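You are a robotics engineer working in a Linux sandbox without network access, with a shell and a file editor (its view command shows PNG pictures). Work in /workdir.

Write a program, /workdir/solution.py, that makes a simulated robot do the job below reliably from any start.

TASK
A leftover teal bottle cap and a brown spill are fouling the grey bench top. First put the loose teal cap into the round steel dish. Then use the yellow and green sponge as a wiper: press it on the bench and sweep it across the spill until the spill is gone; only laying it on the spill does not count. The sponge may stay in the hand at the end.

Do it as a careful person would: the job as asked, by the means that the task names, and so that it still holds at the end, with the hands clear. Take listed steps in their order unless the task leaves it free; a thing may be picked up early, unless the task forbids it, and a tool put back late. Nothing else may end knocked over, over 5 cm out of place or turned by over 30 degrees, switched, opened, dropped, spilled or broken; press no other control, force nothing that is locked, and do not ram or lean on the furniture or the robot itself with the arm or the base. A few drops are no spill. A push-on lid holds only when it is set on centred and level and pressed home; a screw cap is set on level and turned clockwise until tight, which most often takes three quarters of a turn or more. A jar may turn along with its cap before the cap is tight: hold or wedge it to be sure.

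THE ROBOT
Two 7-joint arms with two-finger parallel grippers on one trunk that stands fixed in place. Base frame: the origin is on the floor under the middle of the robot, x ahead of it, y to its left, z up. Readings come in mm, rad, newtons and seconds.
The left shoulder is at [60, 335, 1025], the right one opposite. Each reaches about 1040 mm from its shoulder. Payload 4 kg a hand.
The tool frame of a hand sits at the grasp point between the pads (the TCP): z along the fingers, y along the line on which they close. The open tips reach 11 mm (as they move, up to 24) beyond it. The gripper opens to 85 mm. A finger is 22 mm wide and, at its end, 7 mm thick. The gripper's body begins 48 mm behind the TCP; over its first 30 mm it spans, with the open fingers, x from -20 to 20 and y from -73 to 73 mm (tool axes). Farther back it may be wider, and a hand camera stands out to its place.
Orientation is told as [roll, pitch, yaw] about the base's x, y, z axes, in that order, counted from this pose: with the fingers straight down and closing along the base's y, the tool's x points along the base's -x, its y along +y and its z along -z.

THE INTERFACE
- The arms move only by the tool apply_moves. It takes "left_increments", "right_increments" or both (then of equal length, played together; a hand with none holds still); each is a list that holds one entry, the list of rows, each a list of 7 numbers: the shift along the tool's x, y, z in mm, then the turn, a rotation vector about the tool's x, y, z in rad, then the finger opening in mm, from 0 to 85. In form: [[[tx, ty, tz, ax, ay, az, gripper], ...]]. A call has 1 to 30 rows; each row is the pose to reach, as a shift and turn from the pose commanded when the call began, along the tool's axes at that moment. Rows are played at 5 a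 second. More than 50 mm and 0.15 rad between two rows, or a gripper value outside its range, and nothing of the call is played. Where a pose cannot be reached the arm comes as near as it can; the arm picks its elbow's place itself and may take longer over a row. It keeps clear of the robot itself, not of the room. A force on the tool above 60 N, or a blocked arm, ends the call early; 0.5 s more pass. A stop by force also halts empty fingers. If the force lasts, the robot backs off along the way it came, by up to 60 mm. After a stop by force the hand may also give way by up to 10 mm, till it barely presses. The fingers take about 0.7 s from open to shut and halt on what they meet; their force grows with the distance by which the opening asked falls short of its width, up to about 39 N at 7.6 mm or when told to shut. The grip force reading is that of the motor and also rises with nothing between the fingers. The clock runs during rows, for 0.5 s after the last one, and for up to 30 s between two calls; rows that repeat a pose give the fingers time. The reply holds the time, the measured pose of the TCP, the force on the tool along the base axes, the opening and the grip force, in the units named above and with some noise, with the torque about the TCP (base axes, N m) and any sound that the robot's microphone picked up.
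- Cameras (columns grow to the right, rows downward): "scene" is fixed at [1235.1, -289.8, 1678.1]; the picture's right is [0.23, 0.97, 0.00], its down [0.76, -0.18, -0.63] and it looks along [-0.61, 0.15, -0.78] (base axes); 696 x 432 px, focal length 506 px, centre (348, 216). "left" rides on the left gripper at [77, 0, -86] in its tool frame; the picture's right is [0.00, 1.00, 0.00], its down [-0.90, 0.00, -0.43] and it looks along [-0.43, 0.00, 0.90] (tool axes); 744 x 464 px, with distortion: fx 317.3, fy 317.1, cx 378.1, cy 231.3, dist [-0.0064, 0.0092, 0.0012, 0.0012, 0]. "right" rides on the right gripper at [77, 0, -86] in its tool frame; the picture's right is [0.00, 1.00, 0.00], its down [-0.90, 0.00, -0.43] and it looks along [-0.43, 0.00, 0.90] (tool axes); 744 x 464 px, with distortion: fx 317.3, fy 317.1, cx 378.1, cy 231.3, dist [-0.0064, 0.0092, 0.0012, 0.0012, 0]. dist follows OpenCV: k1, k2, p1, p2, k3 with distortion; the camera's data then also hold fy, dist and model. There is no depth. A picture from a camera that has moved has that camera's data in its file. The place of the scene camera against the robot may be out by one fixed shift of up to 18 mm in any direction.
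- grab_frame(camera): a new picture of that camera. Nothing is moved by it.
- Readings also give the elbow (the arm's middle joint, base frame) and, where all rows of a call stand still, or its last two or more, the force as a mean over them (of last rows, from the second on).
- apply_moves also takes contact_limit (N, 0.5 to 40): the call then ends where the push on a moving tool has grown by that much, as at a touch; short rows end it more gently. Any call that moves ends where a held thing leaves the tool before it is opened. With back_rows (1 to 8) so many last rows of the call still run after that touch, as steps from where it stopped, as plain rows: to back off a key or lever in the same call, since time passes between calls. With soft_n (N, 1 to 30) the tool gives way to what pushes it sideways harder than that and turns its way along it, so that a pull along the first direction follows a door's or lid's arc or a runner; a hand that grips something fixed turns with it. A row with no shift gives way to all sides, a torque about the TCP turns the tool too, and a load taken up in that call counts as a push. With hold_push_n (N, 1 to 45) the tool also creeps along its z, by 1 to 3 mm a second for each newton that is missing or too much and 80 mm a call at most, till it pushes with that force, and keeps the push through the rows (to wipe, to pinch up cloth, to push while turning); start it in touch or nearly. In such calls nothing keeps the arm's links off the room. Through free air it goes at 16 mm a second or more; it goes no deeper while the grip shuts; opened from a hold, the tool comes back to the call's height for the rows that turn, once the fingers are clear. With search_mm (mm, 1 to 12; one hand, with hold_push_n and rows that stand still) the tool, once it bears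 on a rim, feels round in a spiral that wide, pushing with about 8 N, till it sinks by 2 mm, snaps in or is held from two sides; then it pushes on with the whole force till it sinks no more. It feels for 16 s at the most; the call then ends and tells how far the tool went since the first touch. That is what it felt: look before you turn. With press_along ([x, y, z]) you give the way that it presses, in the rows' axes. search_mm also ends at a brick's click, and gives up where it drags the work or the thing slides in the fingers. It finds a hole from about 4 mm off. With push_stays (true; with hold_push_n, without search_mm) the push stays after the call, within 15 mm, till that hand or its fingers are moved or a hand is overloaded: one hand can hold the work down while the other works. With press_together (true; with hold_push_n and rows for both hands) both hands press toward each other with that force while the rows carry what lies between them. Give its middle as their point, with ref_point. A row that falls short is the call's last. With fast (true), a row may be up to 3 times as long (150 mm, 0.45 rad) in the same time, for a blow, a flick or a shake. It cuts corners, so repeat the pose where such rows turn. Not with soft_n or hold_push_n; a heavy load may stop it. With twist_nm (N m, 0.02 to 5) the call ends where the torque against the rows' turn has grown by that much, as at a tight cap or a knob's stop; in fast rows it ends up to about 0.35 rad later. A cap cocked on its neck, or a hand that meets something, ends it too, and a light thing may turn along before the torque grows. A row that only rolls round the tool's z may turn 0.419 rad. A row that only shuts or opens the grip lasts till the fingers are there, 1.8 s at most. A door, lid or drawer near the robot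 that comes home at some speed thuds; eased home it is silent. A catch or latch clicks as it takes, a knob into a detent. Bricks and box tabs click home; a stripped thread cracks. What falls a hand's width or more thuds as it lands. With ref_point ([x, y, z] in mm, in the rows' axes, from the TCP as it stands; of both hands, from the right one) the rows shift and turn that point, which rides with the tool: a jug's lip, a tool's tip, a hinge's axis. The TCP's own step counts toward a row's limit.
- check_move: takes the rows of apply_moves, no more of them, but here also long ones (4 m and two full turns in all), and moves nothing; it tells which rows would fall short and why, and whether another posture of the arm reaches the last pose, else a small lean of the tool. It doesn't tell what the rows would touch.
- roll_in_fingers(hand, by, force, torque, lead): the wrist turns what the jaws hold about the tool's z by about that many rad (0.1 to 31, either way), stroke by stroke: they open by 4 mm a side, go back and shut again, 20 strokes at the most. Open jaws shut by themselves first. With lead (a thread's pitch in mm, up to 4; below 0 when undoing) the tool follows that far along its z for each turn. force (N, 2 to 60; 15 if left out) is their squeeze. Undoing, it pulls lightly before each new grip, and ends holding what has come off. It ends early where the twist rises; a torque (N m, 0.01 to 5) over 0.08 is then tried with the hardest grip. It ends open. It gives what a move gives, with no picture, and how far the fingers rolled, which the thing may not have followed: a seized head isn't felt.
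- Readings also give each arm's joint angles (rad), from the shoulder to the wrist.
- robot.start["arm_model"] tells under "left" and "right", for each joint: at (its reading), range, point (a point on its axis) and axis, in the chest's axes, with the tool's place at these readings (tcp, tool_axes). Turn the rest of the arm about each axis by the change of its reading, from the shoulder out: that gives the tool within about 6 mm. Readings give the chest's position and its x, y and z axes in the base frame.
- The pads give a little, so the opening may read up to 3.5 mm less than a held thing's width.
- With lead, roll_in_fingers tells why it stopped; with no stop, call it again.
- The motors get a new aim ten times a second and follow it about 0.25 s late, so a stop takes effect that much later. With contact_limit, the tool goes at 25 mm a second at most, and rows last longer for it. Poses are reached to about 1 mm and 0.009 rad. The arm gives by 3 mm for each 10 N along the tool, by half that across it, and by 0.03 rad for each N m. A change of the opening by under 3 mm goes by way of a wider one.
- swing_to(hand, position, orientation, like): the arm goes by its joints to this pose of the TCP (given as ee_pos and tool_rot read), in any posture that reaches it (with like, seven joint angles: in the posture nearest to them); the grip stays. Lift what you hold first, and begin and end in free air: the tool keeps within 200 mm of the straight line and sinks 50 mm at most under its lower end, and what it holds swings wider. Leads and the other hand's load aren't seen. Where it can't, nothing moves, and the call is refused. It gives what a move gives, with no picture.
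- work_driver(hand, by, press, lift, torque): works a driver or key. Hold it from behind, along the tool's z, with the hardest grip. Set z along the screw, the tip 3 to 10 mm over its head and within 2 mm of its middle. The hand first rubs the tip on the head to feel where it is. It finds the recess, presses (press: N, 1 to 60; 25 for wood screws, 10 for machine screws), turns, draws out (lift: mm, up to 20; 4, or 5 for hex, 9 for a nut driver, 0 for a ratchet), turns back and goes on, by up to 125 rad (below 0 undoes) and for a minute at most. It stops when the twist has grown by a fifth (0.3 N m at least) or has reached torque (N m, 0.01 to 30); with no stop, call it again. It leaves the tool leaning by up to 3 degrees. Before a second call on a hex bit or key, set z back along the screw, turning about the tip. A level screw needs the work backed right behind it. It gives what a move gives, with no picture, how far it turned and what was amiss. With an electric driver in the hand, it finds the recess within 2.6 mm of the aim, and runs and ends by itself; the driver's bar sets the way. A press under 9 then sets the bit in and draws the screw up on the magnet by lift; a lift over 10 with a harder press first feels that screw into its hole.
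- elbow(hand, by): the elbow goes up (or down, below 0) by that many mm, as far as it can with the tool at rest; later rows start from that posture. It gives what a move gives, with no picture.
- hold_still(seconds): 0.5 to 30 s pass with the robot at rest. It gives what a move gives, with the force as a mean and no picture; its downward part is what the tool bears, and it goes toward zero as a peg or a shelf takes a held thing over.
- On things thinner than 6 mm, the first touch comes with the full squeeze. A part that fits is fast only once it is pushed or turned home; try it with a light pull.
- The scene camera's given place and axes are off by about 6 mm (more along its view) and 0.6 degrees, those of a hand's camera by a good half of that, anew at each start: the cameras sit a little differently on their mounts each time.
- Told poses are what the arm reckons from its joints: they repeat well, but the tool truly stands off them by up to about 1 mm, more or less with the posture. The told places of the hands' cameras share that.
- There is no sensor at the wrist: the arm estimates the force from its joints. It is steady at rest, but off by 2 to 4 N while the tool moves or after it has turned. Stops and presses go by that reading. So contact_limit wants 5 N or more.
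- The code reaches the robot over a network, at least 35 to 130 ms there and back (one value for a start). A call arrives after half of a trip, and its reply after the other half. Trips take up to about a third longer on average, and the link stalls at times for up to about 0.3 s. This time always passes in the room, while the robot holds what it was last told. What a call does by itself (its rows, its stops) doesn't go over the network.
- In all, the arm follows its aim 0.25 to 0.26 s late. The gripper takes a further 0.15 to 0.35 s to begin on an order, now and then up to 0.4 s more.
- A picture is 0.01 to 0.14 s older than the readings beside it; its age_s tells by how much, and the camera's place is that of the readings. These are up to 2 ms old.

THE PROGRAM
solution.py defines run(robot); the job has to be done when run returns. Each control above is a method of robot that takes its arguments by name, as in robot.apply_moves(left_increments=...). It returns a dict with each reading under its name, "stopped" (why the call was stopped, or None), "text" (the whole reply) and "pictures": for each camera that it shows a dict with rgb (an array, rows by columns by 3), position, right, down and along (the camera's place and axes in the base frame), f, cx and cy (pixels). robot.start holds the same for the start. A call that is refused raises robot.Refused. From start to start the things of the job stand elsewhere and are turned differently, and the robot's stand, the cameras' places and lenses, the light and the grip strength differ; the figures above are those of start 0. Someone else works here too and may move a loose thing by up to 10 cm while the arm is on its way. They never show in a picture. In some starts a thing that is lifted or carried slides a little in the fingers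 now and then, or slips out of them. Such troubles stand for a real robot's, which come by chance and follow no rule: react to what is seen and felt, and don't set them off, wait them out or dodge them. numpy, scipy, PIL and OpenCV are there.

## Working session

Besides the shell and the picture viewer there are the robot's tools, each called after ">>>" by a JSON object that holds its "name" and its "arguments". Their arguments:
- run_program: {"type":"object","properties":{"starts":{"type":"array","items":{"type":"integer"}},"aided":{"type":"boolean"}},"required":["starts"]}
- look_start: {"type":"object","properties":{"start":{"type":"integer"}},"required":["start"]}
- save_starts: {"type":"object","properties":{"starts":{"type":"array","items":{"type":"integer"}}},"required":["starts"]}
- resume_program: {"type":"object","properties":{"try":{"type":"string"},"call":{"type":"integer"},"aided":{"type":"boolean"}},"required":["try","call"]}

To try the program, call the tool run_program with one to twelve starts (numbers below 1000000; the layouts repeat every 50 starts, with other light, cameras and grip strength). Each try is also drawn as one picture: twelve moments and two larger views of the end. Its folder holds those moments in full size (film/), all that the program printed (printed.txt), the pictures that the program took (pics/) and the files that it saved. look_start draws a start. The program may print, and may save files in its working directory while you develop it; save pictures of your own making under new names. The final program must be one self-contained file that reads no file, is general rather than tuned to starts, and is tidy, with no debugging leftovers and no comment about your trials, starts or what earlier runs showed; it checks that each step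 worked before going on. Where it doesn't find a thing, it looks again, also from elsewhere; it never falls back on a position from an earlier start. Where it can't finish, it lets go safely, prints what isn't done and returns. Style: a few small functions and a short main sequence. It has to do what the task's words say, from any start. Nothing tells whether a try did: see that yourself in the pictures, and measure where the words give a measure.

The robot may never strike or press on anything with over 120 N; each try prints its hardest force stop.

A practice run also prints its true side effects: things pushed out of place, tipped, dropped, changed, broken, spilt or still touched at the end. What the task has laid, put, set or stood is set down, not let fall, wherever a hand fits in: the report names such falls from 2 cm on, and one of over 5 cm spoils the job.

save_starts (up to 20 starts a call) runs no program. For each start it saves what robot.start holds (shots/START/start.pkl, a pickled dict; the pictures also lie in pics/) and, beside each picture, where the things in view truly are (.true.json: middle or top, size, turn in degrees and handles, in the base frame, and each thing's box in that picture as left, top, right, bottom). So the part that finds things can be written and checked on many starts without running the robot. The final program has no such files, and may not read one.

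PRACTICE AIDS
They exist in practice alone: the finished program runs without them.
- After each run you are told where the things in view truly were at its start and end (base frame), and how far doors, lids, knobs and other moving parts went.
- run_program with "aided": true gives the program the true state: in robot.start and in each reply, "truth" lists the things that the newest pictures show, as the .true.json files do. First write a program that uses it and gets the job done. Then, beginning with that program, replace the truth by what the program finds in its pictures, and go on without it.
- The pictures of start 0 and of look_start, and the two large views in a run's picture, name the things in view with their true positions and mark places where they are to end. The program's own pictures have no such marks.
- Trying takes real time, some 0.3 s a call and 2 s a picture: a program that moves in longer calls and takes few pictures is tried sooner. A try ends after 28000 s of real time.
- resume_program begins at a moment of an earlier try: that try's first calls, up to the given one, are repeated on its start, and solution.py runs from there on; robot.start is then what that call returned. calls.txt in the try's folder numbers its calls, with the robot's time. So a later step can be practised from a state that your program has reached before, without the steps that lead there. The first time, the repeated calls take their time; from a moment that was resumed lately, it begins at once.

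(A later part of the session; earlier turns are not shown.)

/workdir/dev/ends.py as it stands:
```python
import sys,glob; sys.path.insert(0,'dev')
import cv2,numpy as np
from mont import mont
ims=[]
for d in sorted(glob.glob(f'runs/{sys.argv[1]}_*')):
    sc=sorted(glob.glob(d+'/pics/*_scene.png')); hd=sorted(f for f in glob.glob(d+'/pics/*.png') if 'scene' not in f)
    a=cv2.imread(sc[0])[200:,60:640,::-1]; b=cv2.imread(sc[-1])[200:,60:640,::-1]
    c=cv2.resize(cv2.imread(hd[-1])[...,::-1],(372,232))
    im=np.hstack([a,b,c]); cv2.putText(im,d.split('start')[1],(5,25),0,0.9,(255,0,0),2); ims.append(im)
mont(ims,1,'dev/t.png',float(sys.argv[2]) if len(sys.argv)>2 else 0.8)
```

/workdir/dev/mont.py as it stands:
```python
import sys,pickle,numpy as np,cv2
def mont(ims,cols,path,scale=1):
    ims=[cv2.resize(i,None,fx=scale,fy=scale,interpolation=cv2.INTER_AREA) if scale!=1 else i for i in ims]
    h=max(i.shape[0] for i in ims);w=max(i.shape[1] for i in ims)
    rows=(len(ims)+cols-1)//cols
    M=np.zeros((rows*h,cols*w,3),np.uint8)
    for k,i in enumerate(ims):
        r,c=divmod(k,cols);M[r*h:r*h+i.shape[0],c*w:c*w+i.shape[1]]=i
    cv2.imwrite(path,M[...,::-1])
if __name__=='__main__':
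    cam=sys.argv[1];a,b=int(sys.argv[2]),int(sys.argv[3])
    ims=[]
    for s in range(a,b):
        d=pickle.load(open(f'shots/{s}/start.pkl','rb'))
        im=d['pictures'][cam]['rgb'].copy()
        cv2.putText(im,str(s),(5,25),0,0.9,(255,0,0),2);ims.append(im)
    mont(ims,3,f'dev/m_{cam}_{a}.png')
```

View /workdir/dev/t.png

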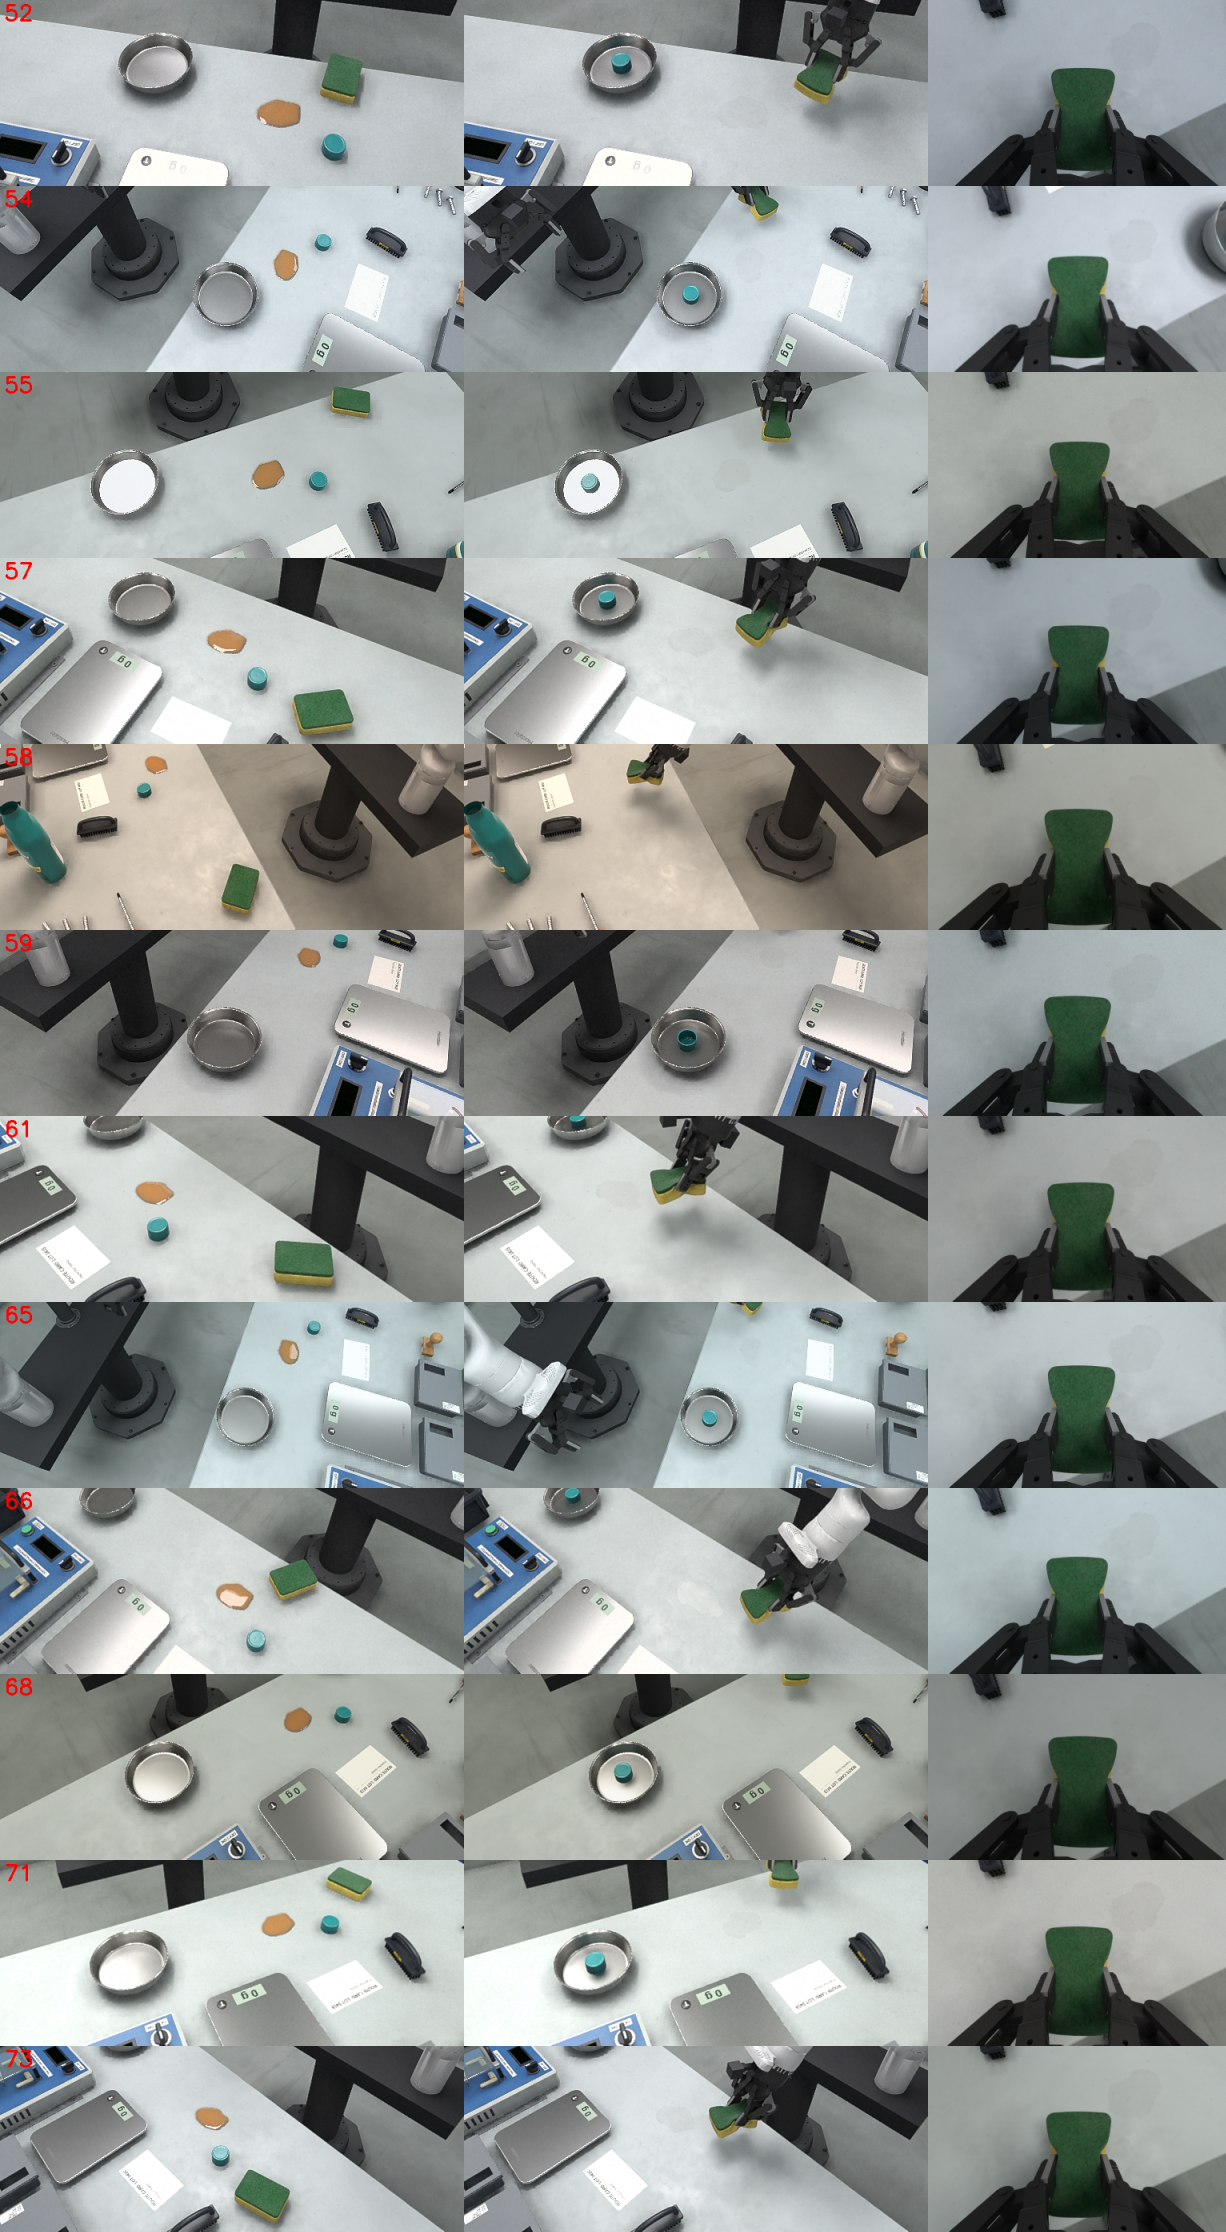

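View /workdir/runs/014_start58/film.png

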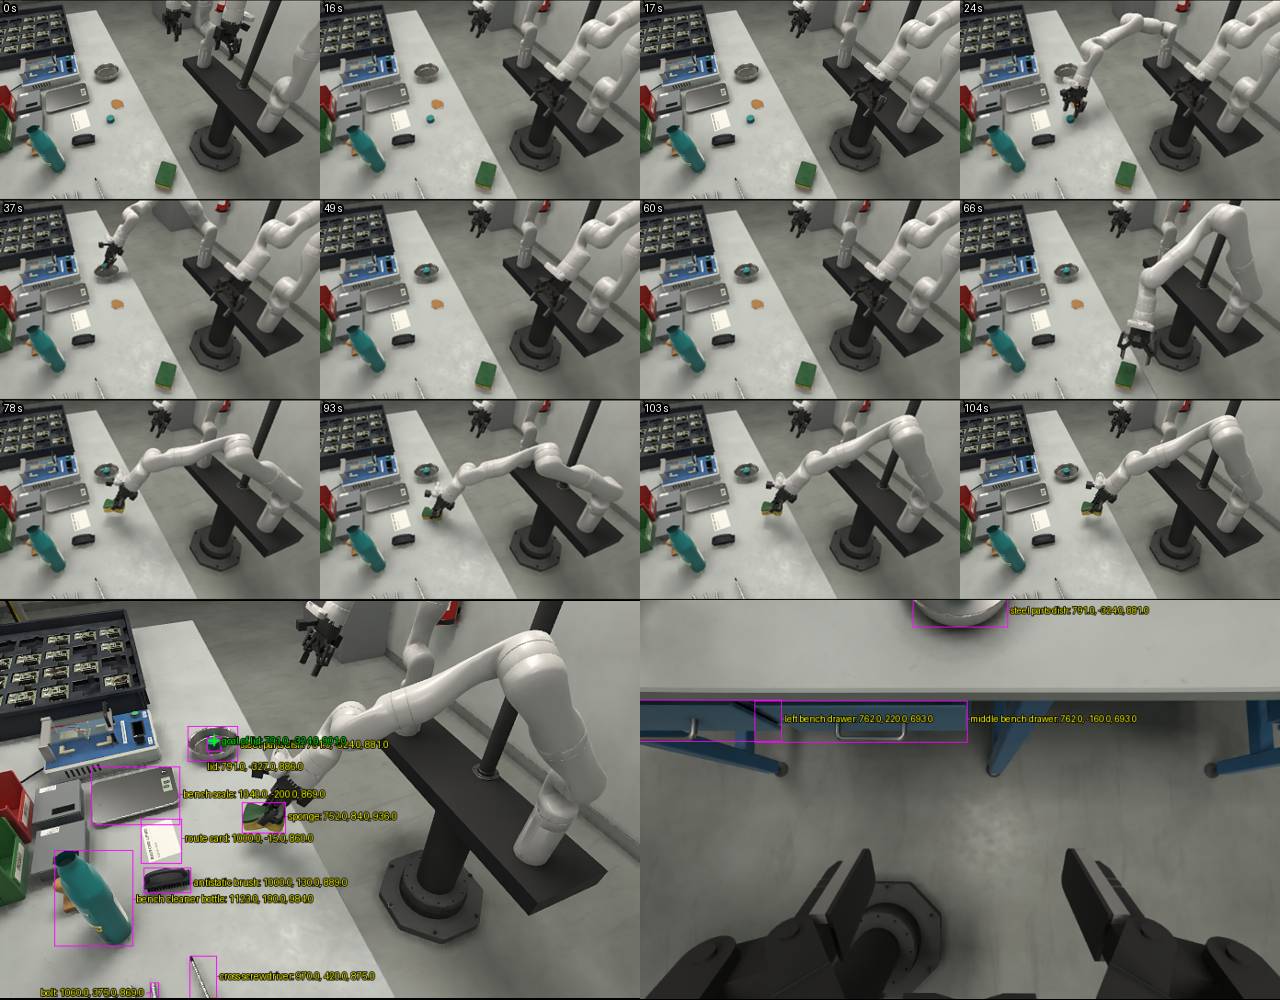

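>>> {"name": "run_program", "arguments": {"starts": [74,77,78,80,83,84,86,88,89,203,213,226]}}

```text
start 74: the program ran to its end; ended at 93 s after 54 calls; force stops 0; side effects: none; picture: runs/015_start74/film.png
truly, at the start (base frame, mm): lid middle [760.0, 150.0, 872.0], turned -90.0 degrees; steel parts dish middle [690.0, -251.0, 881.0], turned -99.0 degrees; sponge middle [677.0, 250.0, 876.0]
truly, at the end (base frame, mm): lid middle [695.0, -253.0, 886.0], turned -118.0 degrees; steel parts dish middle [690.0, -251.0, 881.0], turned -99.0 degrees; sponge middle [643.0, 180.0, 935.0]; antistatic brush middle [900.0, 230.0, 889.0], turned -10.0 degrees; left bench drawer middle [662.0, 320.0, 693.0], slid to 0.0 (shut 0.0, open 220.0); route card middle [900.0, 85.0, 860.0], turned -87.0 degrees; middle bench drawer middle [662.0, -60.0, 693.0], slid to 0.0 (shut 0.0, open 220.0); bench scale tare button middle [854.0, -155.0, 879.0], slid to -0.0 (shut 0.0, open 2.0); bench scale middle [940.0, -100.0, 869.0], turned -90.0 degrees
truly, parts that move: left bench drawer slides from 0 (shut) to 220 (open) mm: 0 at the start, 0 to 0 on the way, 0 at the end; bench scale tare button slides from 0 (shut) to 2 (open) mm: -0 at the start, -0 to -0 on the way, -0 at the end; middle bench drawer slides from 0 (shut) to 220 (open) mm: 0 at the start, 0 to 0 on the way, 0 at the end; tester power switch turns from 0 (shut) to 90 (open) degrees: 0 at the start, 0 to 0 on the way, 0 at the end; green test button slides from 0 (shut) to 4 (open) mm: -0 at the start, -0 to -0 on the way, -0 at the end; sprung test probes slides from 0 (shut) to 5 (open) mm: -0 at the start, -0 to -0 on the way, -0 at the end; tester lid turns from 0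 (shut) to 100 (open) degrees: 0 at the start, 0 to 0 on the way, 0 at the end
Done: the cap lies in the dish and the spill is gone.

start 77: the program ran to its end; ended at 97 s after 54 calls; force stops 0; side effects: none; picture: runs/015_start77/film.png
truly, at the start (base frame, mm): lid middle [810.0, 100.0, 872.0], turned -90.0 degrees; steel parts dish middle [724.0, -292.0, 881.0], turned 117.0 degrees; sponge middle [722.0, 407.0, 876.0]
truly, at the end (base frame, mm): lid middle [723.0, -292.0, 886.0], turned -116.0 degrees; steel parts dish middle [724.0, -292.0, 881.0], turned 117.0 degrees; sponge middle [697.0, 137.0, 935.0]; antistatic brush middle [950.0, 180.0, 889.0], turned -10.0 degrees; left bench drawer middle [712.0, 270.0, 693.0], slid to 0.0 (shut 0.0, open 220.0); route card middle [950.0, 35.0, 860.0], turned -87.0 degrees; middle bench drawer middle [712.0, -110.0, 693.0], slid to 0.0 (shut 0.0, open 220.0); bench scale tare button middle [904.0, -205.0, 879.0], slid to -0.0 (shut 0.0, open 2.0); cross screwdriver middle [920.0, 470.0, 875.0], turned -80.0 degrees; bench scale middle [990.0, -150.0, 869.0], turned -90.0 degrees; bolt middle [1010.0, 425.0, 869.0], turned -90.0 degrees
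truly, parts that move: left bench drawer slides from 0 (shut) to 220 (open) mm: 0 at the start, 0 to 0 on the way, 0 at the end; middle bench drawer slides from 0 (shut) to 220 (open) mm: 0 at the start, 0 to 0 on the way, 0 at the end; bench scale tare button slides from 0 (shut) to 2 (open) mm: -0 at the start, -0 to -0 on the way, -0 at the end; tester power switch turns from 0 (shut) to 90 (open) degrees: 0 at the start, 0 to 0 on the way, 0 at the end
Done: the cap lies in the dish and the spill is gone.

start 78: the program ran to its end; ended at 99 s after 54 calls; force stops 0; side effects: none; picture: runs/015_start78/film.png
truly, at the start (base frame, mm): lid middle [810.0, 50.0, 872.0], turned -90.0 degrees; steel parts dish middle [818.0, -448.0, 881.0], turned 36.0 degrees; sponge middle [760.0, 321.0, 876.0]
truly, at the end (base frame, mm): lid middle [819.0, -446.0, 886.0], turned -126.0 degrees; steel parts dish middle [818.0, -448.0, 881.0], turned 36.0 degrees; sponge middle [704.0, 86.0, 935.0]; antistatic brush middle [950.0, 130.0, 889.0], turned -10.0 degrees; left bench drawer middle [712.0, 220.0, 693.0], slid to 0.0 (shut 0.0, open 220.0); route card middle [950.0, -15.0, 860.0], turned -87.0 degrees; middle bench drawer middle [712.0, -160.0, 693.0], slid to 0.0 (shut 0.0, open 220.0); bench scale tare button middle [904.0, -255.0, 879.0], slid to -0.0 (shut 0.0, open 2.0); cross screwdriver middle [920.0, 420.0, 875.0], turned -80.0 degrees; bench scale middle [990.0, -200.0, 869.0], turned -90.0 degrees; bolt middle [1010.0, 375.0, 869.0], turned -90.0 degrees
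truly, parts that move: left bench drawer slides from 0 (shut) to 220 (open) mm: 0 at the start, 0 to 0 on the way, 0 at the end; middle bench drawer slides from 0 (shut) to 220 (open) mm: 0 at the start, 0 to 0 on the way, 0 at the end; bench scale tare button slides from 0 (shut) to 2 (open) mm: -0 at the start, -0 to -0 on the way, -0 at the end; tester power switch turns from 0 (shut) to 90 (open) degrees: 0 at the start, 0 to 0 on the way, 0 at the end; green test button slides from 0 (shut) to 4 (open) mm: -0 at the start, -0 to -0 on the way, -0 at the end; sprung test probes slides from 0 (shut) to 5 (open) mm: -0 at the start, -0 to -0 on the way, -0 at the end; tester lid turns from 0 (shut) to 100 (open) degrees: 0 at the start, 0 to 0 on the way, 0 at the end
Done: the cap lies in the dish and the spill is gone.

start 80: the program ran to its end; ended at 102 s after 56 calls; force stops 0; side effects: none; picture: runs/015_start80/film.png
truly, at the start (base frame, mm): lid middle [860.0, 50.0, 872.0], turned -90.0 degrees; steel parts dish middle [788.0, -478.0, 881.0], turned -118.0 degrees; sponge middle [704.0, 351.0, 876.0]
truly, at the end (base frame, mm): lid middle [785.0, -481.0, 886.0], turned -128.0 degrees; steel parts dish middle [788.0, -478.0, 881.0], turned -118.0 degrees; sponge middle [751.0, 81.0, 934.0]; antistatic brush middle [1000.0, 130.0, 889.0], turned -10.0 degrees; route card middle [1000.0, -15.0, 860.0], turned -87.0 degrees; left bench drawer middle [762.0, 220.0, 693.0], slid to 0.0 (shut 0.0, open 220.0); middle bench drawer middle [762.0, -160.0, 693.0], slid to 0.0 (shut 0.0, open 220.0); bench scale tare button middle [954.0, -255.0, 879.0], slid to -0.0 (shut 0.0, open 2.0); bench scale middle [1040.0, -200.0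, 869.0], turned -90.0 degrees
truly, parts that move: middle bench drawer slides from 0 (shut) to 220 (open) mm: 0 at the start, 0 to 0 on the way, 0 at the end; bench scale tare button slides from 0 (shut) to 2 (open) mm: -0 at the start, -0 to -0 on the way, -0 at the end; left bench drawer slides from 0 (shut) to 220 (open) mm: 0 at the start, 0 to 0 on the way, 0 at the end; tester power switch turns from 0 (shut) to 90 (open) degrees: 0 at the start, 0 to 0 on the way, 0 at the end; green test button slides from 0 (shut) to 4 (open) mm: -0 at the start, -0 to -0 on the way, -0 at the end; tester lid turns from 0 (shut) to 100 (open) degrees: 0 at the start, 0 to 0 on the way, 0 at the end
Done: the cap lies in the dish and the spill is gone.

start 83: the program ran to its end; ended at 157 s after 91 calls; force stops 0; side effects: none; picture: runs/015_start83/film.png
truly, at the start (base frame, mm): lid middle [810.0, 150.0, 872.0], turned -90.0 degrees; steel parts dish middle [731.0, -203.0, 881.0], turned -87.0 degrees; sponge middle [676.0, 360.0, 876.0]
truly, at the end (base frame, mm): lid middle [732.0, -203.0, 886.0], turned -94.0 degrees; steel parts dish middle [731.0, -203.0, 881.0], turned -87.0 degrees; sponge middle [690.0, 179.0, 935.0]; antistatic brush middle [950.0, 230.0, 889.0], turned -10.0 degrees; left bench drawer middle [712.0, 320.0, 693.0], slid to 0.0 (shut 0.0, open 220.0); route card middle [950.0, 85.0, 860.0], turned -87.0 degrees; middle bench drawer middle [712.0, -60.0, 693.0], slid to 0.0 (shut 0.0, open 220.0); bench scale middle [990.0, -100.0, 869.0], turned -90.0 degrees; cross screwdriver middle [920.0, 520.0, 875.0], turned -80.0 degrees
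truly, parts that move: bench scale tare button slides from 0 (shut) to 2 (open) mm: -0 at the start, -0 to -0 on the way, -0 at the end; middle bench drawer slides from 0 (shut) to 220 (open) mm: 0 at the start, 0 to 0 on the way, 0 at the end; left bench drawer slides from 0 (shut) to 220 (open) mm: 0 at the start, 0 to 0 on the way, 0 at the end
Setback in put_cap_in_dish: it slipped out of the fingers
Setback in put_cap_in_dish: stopped in row 1 (right hand): the held thing left the tool; the commanded pose is now the measured one
Done: the cap lies in the dish and the spill is gone.

start 84: the program ran to its end; ended at 98 s after 54 calls; force stops 0; side effects: none; picture: runs/015_start84/film.png
truly, at the start (base frame, mm): lid middle [810.0, 100.0, 872.0], turned -90.0 degrees; steel parts dish middle [728.0, -347.0, 881.0], turned -125.0 degrees; sponge middle [789.0, 331.0, 876.0]
truly, at the end (base frame, mm): lid middle [726.0, -346.0, 886.0], turned -121.0 degrees; steel parts dish middle [728.0, -347.0, 881.0], turned -125.0 degrees; sponge middle [695.0, 131.0, 935.0]; antistatic brush middle [950.0, 180.0, 889.0], turned -10.0 degrees; route card middle [950.0, 35.0, 860.0], turned -87.0 degrees; left bench drawer middle [712.0, 270.0, 693.0], slid to 0.0 (shut 0.0, open 220.0); middle bench drawer middle [712.0, -110.0, 693.0], slid to 0.0 (shut 0.0, open 220.0); bench scale tare button middle [904.0, -205.0, 879.0], slid to -0.0 (shut 0.0, open 2.0); bench cleaner bottle middle [1080.0, 258.0, 984.0], turned -103.0 degrees; bench scale middle [990.0, -150.0, 869.0], turned -90.0 degrees
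truly, parts that move: bench scale tare button slides from 0 (shut) to 2 (open) mm: -0 at the start, -0 to -0 on the way, -0 at the end; middle bench drawer slides from 0 (shut) to 220 (open) mm: 0 at the start, 0 to 0 on the way, 0 at the end; left bench drawer slides from 0 (shut) to 220 (open) mm: 0 at the start, 0 to 0 on the way, 0 at the end; tester power switch turns from 0 (shut) to 90 (open) degrees: 0 at the start, 0 to 0 on the way, 0 at the end; green test button slides from 0 (shut) to 4 (open) mm: -0 at the start, -0 to -0 on the way, -0 at the end; sprung test probes slides from 0 (shut) to 5 (open) mm: -0 at the start, -0 to -0 on the way, -0 at the end; tester lid turns from 0 (shut) to 100 (open) degrees: 0 at the start, 0 to 0 on the way, 0 at the end
Done: the cap lies in the dish and the spill is gone.

start 86: the program ran to its end; ended at 102 s after 52 calls; force stops 0; side effects: none; picture: runs/015_start86/film.png
truly, at the start (base frame, mm): lid middle [810.0, 100.0, 872.0], turned -90.0 degrees; steel parts dish middle [703.0, -429.0, 881.0], turned -69.0 degrees; sponge middle [744.0, 373.0, 876.0]
truly, at the end (base frame, mm): lid middle [698.0, -428.0, 886.0], turned -128.0 degrees; steel parts dish middle [703.0, -429.0, 881.0], turned -69.0 degrees; sponge middle [699.0, 128.0, 935.0]; antistatic brush middle [950.0, 180.0, 889.0], turned -10.0 degrees; route card middle [950.0, 35.0, 860.0], turned -87.0 degrees; left bench drawer middle [712.0, 270.0, 693.0], slid to 0.0 (shut 0.0, open 220.0); middle bench drawer middle [712.0, -110.0, 693.0], slid to 0.0 (shut 0.0, open 220.0); bench scale tare button middle [904.0, -205.0, 879.0], slid to -0.0 (shut 0.0, open 2.0); bench scale middle [990.0, -150.0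, 869.0], turned -90.0 degrees
truly, parts that move: middle bench drawer slides from 0 (shut) to 220 (open) mm: 0 at the start, 0 to 0 on the way, 0 at the end; left bench drawer slides from 0 (shut) to 220 (open) mm: 0 at the start, 0 to 0 on the way, 0 at the end; bench scale tare button slides from 0 (shut) to 2 (open) mm: -0 at the start, -0 to -0 on the way, -0 at the end; green test button slides from 0 (shut) to 4 (open) mm: -0 at the start, -0 to -0 on the way, -0 at the end; tester power switch turns from 0 (shut) to 90 (open) degrees: 0 at the start, 0 to 0 on the way, 0 at the end; sprung test probes slides from 0 (shut) to 5 (open) mm: -0 at the start, -0 to -0 on the way, -0 at the end; tester lid turns from 0 (shut) to 100 (open) degrees: 0 at the start, 0 to 0 on the way, 0 at the end
Done: the cap lies in the dish and the spill is gone.

start 88: the program ran to its end; ended at 99 s after 56 calls; force stops 0; side effects: none; picture: runs/015_start88/film.png
truly, at the start (base frame, mm): lid middle [810.0, 100.0, 872.0], turned -90.0 degrees; steel parts dish middle [663.0, -293.0, 881.0], turned -3.0 degrees; sponge middle [794.0, 207.0, 876.0]
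truly, at the end (base frame, mm): lid middle [659.0, -290.0, 886.0], turned -127.0 degrees; steel parts dish middle [663.0, -293.0, 881.0], turned -3.0 degrees; sponge middle [697.0, 135.0, 935.0]; antistatic brush middle [950.0, 180.0, 889.0], turned -10.0 degrees; left bench drawer middle [712.0, 270.0, 693.0], slid to 0.0 (shut 0.0, open 220.0); route card middle [950.0, 35.0, 860.0], turned -87.0 degrees; middle bench drawer middle [712.0, -110.0, 693.0], slid to 0.0 (shut 0.0, open 220.0); bench scale tare button middle [904.0, -205.0, 879.0], slid to -0.0 (shut 0.0, open 2.0); cross screwdriver middle [920.0, 470.0, 875.0], turned -80.0 degrees; bench scale middle [990.0, -150.0, 869.0], turned -90.0 degrees; bolt middle [1010.0, 425.0, 869.0], turned -90.0 degrees
truly, parts that move: left bench drawer slides from 0 (shut) to 220 (open) mm: 0 at the start, 0 to 0 on the way, 0 at the end; middle bench drawer slides from 0 (shut) to 220 (open) mm: 0 at the start, 0 to 0 on the way, 0 at the end; bench scale tare button slides from 0 (shut) to 2 (open) mm: -0 at the start, -0 to -0 on the way, -0 at the end
Done: the cap lies in the dish and the spill is gone.

start 89: the program ran to its end; ended at 93 s after 54 calls; force stops 0; side effects: none; picture: runs/015_start89/film.png
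truly, at the start (base frame, mm): lid middle [810.0, 150.0, 872.0], turned -90.0 degrees; steel parts dish middle [689.0, -146.0, 881.0], turned 66.0 degrees; sponge middle [716.0, 343.0, 876.0]
truly, at the end (base frame, mm): lid middle [693.0, -145.0, 886.0], turned -107.0 degrees; steel parts dish middle [689.0, -146.0, 881.0], turned 66.0 degrees; sponge middle [691.0, 180.0, 936.0]; antistatic brush middle [950.0, 230.0, 889.0], turned -10.0 degrees; left bench drawer middle [712.0, 320.0, 693.0], slid to 0.0 (shut 0.0, open 220.0); route card middle [950.0, 85.0, 860.0], turned -87.0 degrees; middle bench drawer middle [712.0, -60.0, 693.0], slid to 0.0 (shut 0.0, open 220.0); bench scale tare button middle [904.0, -155.0, 879.0], slid to -0.0 (shut 0.0, open 2.0); bench scale middle [990.0, -100.0, 869.0], turned -90.0 degrees; cross screwdriver middle [920.0, 520.0, 875.0], turned -80.0 degrees
truly, parts that move: middle bench drawer slides from 0 (shut) to 220 (open) mm: 0 at the start, 0 to 0 on the way, 0 at the end; left bench drawer slides from 0 (shut) to 220 (open) mm: 0 at the start, 0 to 0 on the way, 0 at the end; bench scale tare button slides from 0 (shut) to 2 (open) mm: -0 at the start, -0 to -0 on the way, -0 at the end; tester power switch turns from 0 (shut) to 90 (open) degrees: 0 at the start, 0 to 0 on the way, 0 at the end
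Done: the cap lies in the dish and the spill is gone.

start 203: the program ran to its end; ended at 95 s after 54 calls; force stops 0; side effects: none; picture: runs/015_start203/film.png
truly, at the start (base frame, mm): lid middle [760.0, 150.0, 872.0], turned -90.0 degrees; steel parts dish middle [704.0, -156.0, 881.0], turned -85.0 degrees; sponge middle [638.0, 285.0, 876.0]
truly, at the end (base frame, mm): lid middle [708.0, -156.0, 886.0], turned -109.0 degrees; steel parts dish middle [704.0, -156.0, 881.0], turned -85.0 degrees; sponge middle [644.0, 185.0, 935.0]; antistatic brush middle [900.0, 230.0, 889.0], turned -10.0 degrees; left bench drawer middle [662.0, 320.0, 693.0], slid to 0.0 (shut 0.0, open 220.0); route card middle [900.0, 85.0, 860.0], turned -87.0 degrees; middle bench drawer middle [662.0, -60.0, 693.0], slid to 0.0 (shut 0.0, open 220.0); bench scale tare button middle [854.0, -155.0, 879.0], slid to -0.0 (shut 0.0, open 2.0); cross screwdriver middle [870.0, 520.0, 875.0], turned -80.0 degrees; bench scale middle [940.0, -100.0, 869.0], turned -90.0 degrees; bolt middle [960.0, 475.0, 869.0], turned -90.0 degrees
truly, parts that move: left bench drawer slides from 0 (shut) to 220 (open) mm: 0 at the start, 0 to 0 on the way, 0 at the end; bench scale tare button slides from 0 (shut) to 2 (open) mm: -0 at the start, -0 to -0 on the way, -0 at the end; middle bench drawer slides from 0 (shut) to 220 (open) mm: 0 at the start, 0 to 0 on the way, 0 at the end; tester power switch turns from 0 (shut) to 90 (open) degrees: 0 at the start, 0 to 0 on the way, 0 at the end
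Done: the cap lies in the dish and the spill is gone.

start 213: the program ran to its end; ended at 93 s after 48 calls; force stops 0; side effects: none; picture: runs/015_start213/film.png
truly, at the start (base frame, mm): lid middle [810.0, 150.0, 872.0], turned -90.0 degrees; steel parts dish middle [723.0, -199.0, 881.0], turned -14.0 degrees; sponge middle [659.0, 322.0, 876.0]
truly, at the end (base frame, mm): lid middle [722.0, -202.0, 886.0], turned -113.0 degrees; steel parts dish middle [723.0, -199.0, 881.0], turned -14.0 degrees; sponge middle [689.0, 178.0, 936.0]; antistatic brush middle [950.0, 230.0, 889.0], turned -10.0 degrees; left bench drawer middle [712.0, 320.0, 693.0], slid to 0.0 (shut 0.0, open 220.0); route card middle [950.0, 85.0, 860.0], turned -87.0 degrees; middle bench drawer middle [712.0, -60.0, 693.0], slid to 0.0 (shut 0.0, open 220.0); bench scale tare button middle [904.0, -155.0, 879.0], slid to -0.0 (shut 0.0, open 2.0); bench scale middle [990.0, -100.0, 869.0], turned -90.0 degrees
truly, parts that move: bench scale tare button slides from 0 (shut) to 2 (open) mm: -0 at the start, -0 to -0 on the way, -0 at the end; middle bench drawer slides from 0 (shut) to 220 (open) mm: 0 at the start, 0 to 0 on the way, 0 at the end; left bench drawer slides from 0 (shut) to 220 (open) mm: 0 at the start, 0 to 0 on the way, 0 at the end; tester power switch turns from 0 (shut) to 90 (open) degrees: 0 at the start, 0 to 0 on the way, 0 at the end; green test button slides from 0 (shut) to 4 (open) mm: -0 at the start, -0 to -0 on the way, -0 at the end; tester lid turns from 0 (shut) to 100 (open) degrees: 0 at the start, 0 to 0 on the way, 0 at the end
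Done: the cap lies in the dish and the spill is gone.

start 226: the program ran to its end; ended at 88 s after 50 calls; force stops 0; side effects: none; picture: runs/015_start226/film.png
truly, at the start (base frame, mm): lid middle [760.0, 150.0, 872.0], turned -90.0 degrees; steel parts dish middle [707.0, -314.0, 881.0], turned 120.0 degrees; sponge middle [722.0, 318.0, 876.0]
truly, at the end (base frame, mm): lid middle [703.0, -313.0, 886.0], turned -123.0 degrees; steel parts dish middle [707.0, -314.0, 881.0], turned 120.0 degrees; sponge middle [643.0, 182.0, 936.0]; antistatic brush middle [900.0, 230.0, 889.0], turned -10.0 degrees; left bench drawer middle [662.0, 320.0, 693.0], slid to 0.0 (shut 0.0, open 220.0); route card middle [900.0, 85.0, 860.0], turned -87.0 degrees; middle bench drawer middle [662.0, -60.0, 693.0], slid to 0.0 (shut 0.0, open 220.0); bench scale tare button middle [854.0, -155.0, 879.0], slid to -0.0 (shut 0.0, open 2.0); bench scale middle [940.0, -100.0, 869.0], turned -90.0 degrees
truly, parts that move: left bench drawer slides from 0 (shut) to 220 (open) mm: 0 at the start, 0 to 0 on the way, 0 at the end; bench scale tare button slides from 0 (shut) to 2 (open) mm: -0 at the start, -0 to -0 on the way, -0 at the end; middle bench drawer slides from 0 (shut) to 220 (open) mm: 0 at the start, 0 to 0 on the way, 0 at the end; tester power switch turns from 0 (shut) to 90 (open) degrees: 0 at the start, 0 to 0 on the way, 0 at the end; green test button slides from 0 (shut) to 4 (open) mm: -0 at the start, -0 to -0 on the way, -0 at the end; sprung test probes slides from 0 (shut) to 5 (open) mm: -0 at the start, -0 to -0 on the way, -0 at the end; tester lid turns from 0 (shut) to 100 (open) degrees: 0 at the start,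 0 to 0 on the way, 0 at the end
Done: the cap lies in the dish and the spill is gone.
```

```bash
cd /workdir && python dev/ends.py 015 && echo ok; cut -c1-160 runs/015_start83/calls.txt | head -95
```

```text
ok
1 8.1 s swing_to
2 15.8 s swing_to
3 15.9 s grab_frame
4 16.6 s grab_frame
5 16.9 s grab_frame
6 22.0 s apply_moves
7 22.1 s grab_frame
8 23.8 s apply_moves
9 23.9 s grab_frame
10 25.7 s apply_moves
11 28.6 s apply_moves
12 29.3 s apply_moves
13 31.4 s apply_moves
14 33.8 s apply_moves
15 34.6 s apply_moves
16 35.4 s apply_moves
17 38.3 s apply_moves
18 42.5 s apply_moves
19 42.6 s grab_frame
20 43.2 s grab_frame
21 43.6 s grab_frame
22 48.2 s apply_moves
23 48.3 s grab_frame
24 49.4 s apply_moves
25 49.5 s grab_frame
26 50.8 s apply_moves
27 55.0 s apply_moves
28 55.1 s grab_frame
29 55.3 s grab_frame
30 58.5 s apply_moves
31 58.6 s grab_frame
32 59.8 s apply_moves
33 59.9 s grab_frame
34 61.4 s apply_moves
35 64.1 s apply_moves
36 64.8 s apply_moves
37 66.9 s apply_moves
38 68.0 s apply_moves
39 69.4 s apply_moves
40 72.9 s apply_moves
41 74.5 s apply_moves
42 75.8 s apply_moves
43 77.6 s apply_moves
44 80.9 s apply_moves
45 84.7 s apply_moves
46 84.8 s grab_frame
47 86.7 s apply_moves
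48 89.6 s apply_moves
49 90.3 s apply_moves
50 91.9 s apply_moves
51 93.2 s apply_moves
52 96.0 s apply_moves
53 96.1 s grab_frame
54 97.6 s apply_moves
55 100.6 s apply_moves
56 102.1 s apply_moves
57 103.3 s apply_moves
58 104.2 s apply_moves
59 104.3 s grab_frame
60 105.1 s grab_frame
61 107.0 s apply_moves
62 109.3 s apply_moves
63 109.4 s grab_frame
64 113.1 s apply_moves
65 113.2 s grab_frame
66 115.1 s apply_moves
67 115.2 s grab_frame
68 115.5 s grab_frame
69 116.8 s apply_moves
70 119.6 s apply_moves
71 119.7 s grab_frame
72 123.2 s apply_moves
73 123.2 s grab_frame
74 124.5 s apply_moves
75 124.5 s grab_frame
76 126.2 s apply_moves
77 129.2 s apply_moves
78 130.0 s apply_moves
79 132.2 s apply_moves
80 133.5 s apply_moves
81 137.4 s apply_moves
82 138.4 s apply_moves
83 140.9 s apply_moves
84 146.4 s apply_moves
85 152.0 s apply_moves
86 153.5 s apply_moves
87 154.8 s apply_moves
88 154.9 s grab_frame
89 156.4 s apply_moves
90 156.4 s grab_frame
91 156.9 s grab_frame
```

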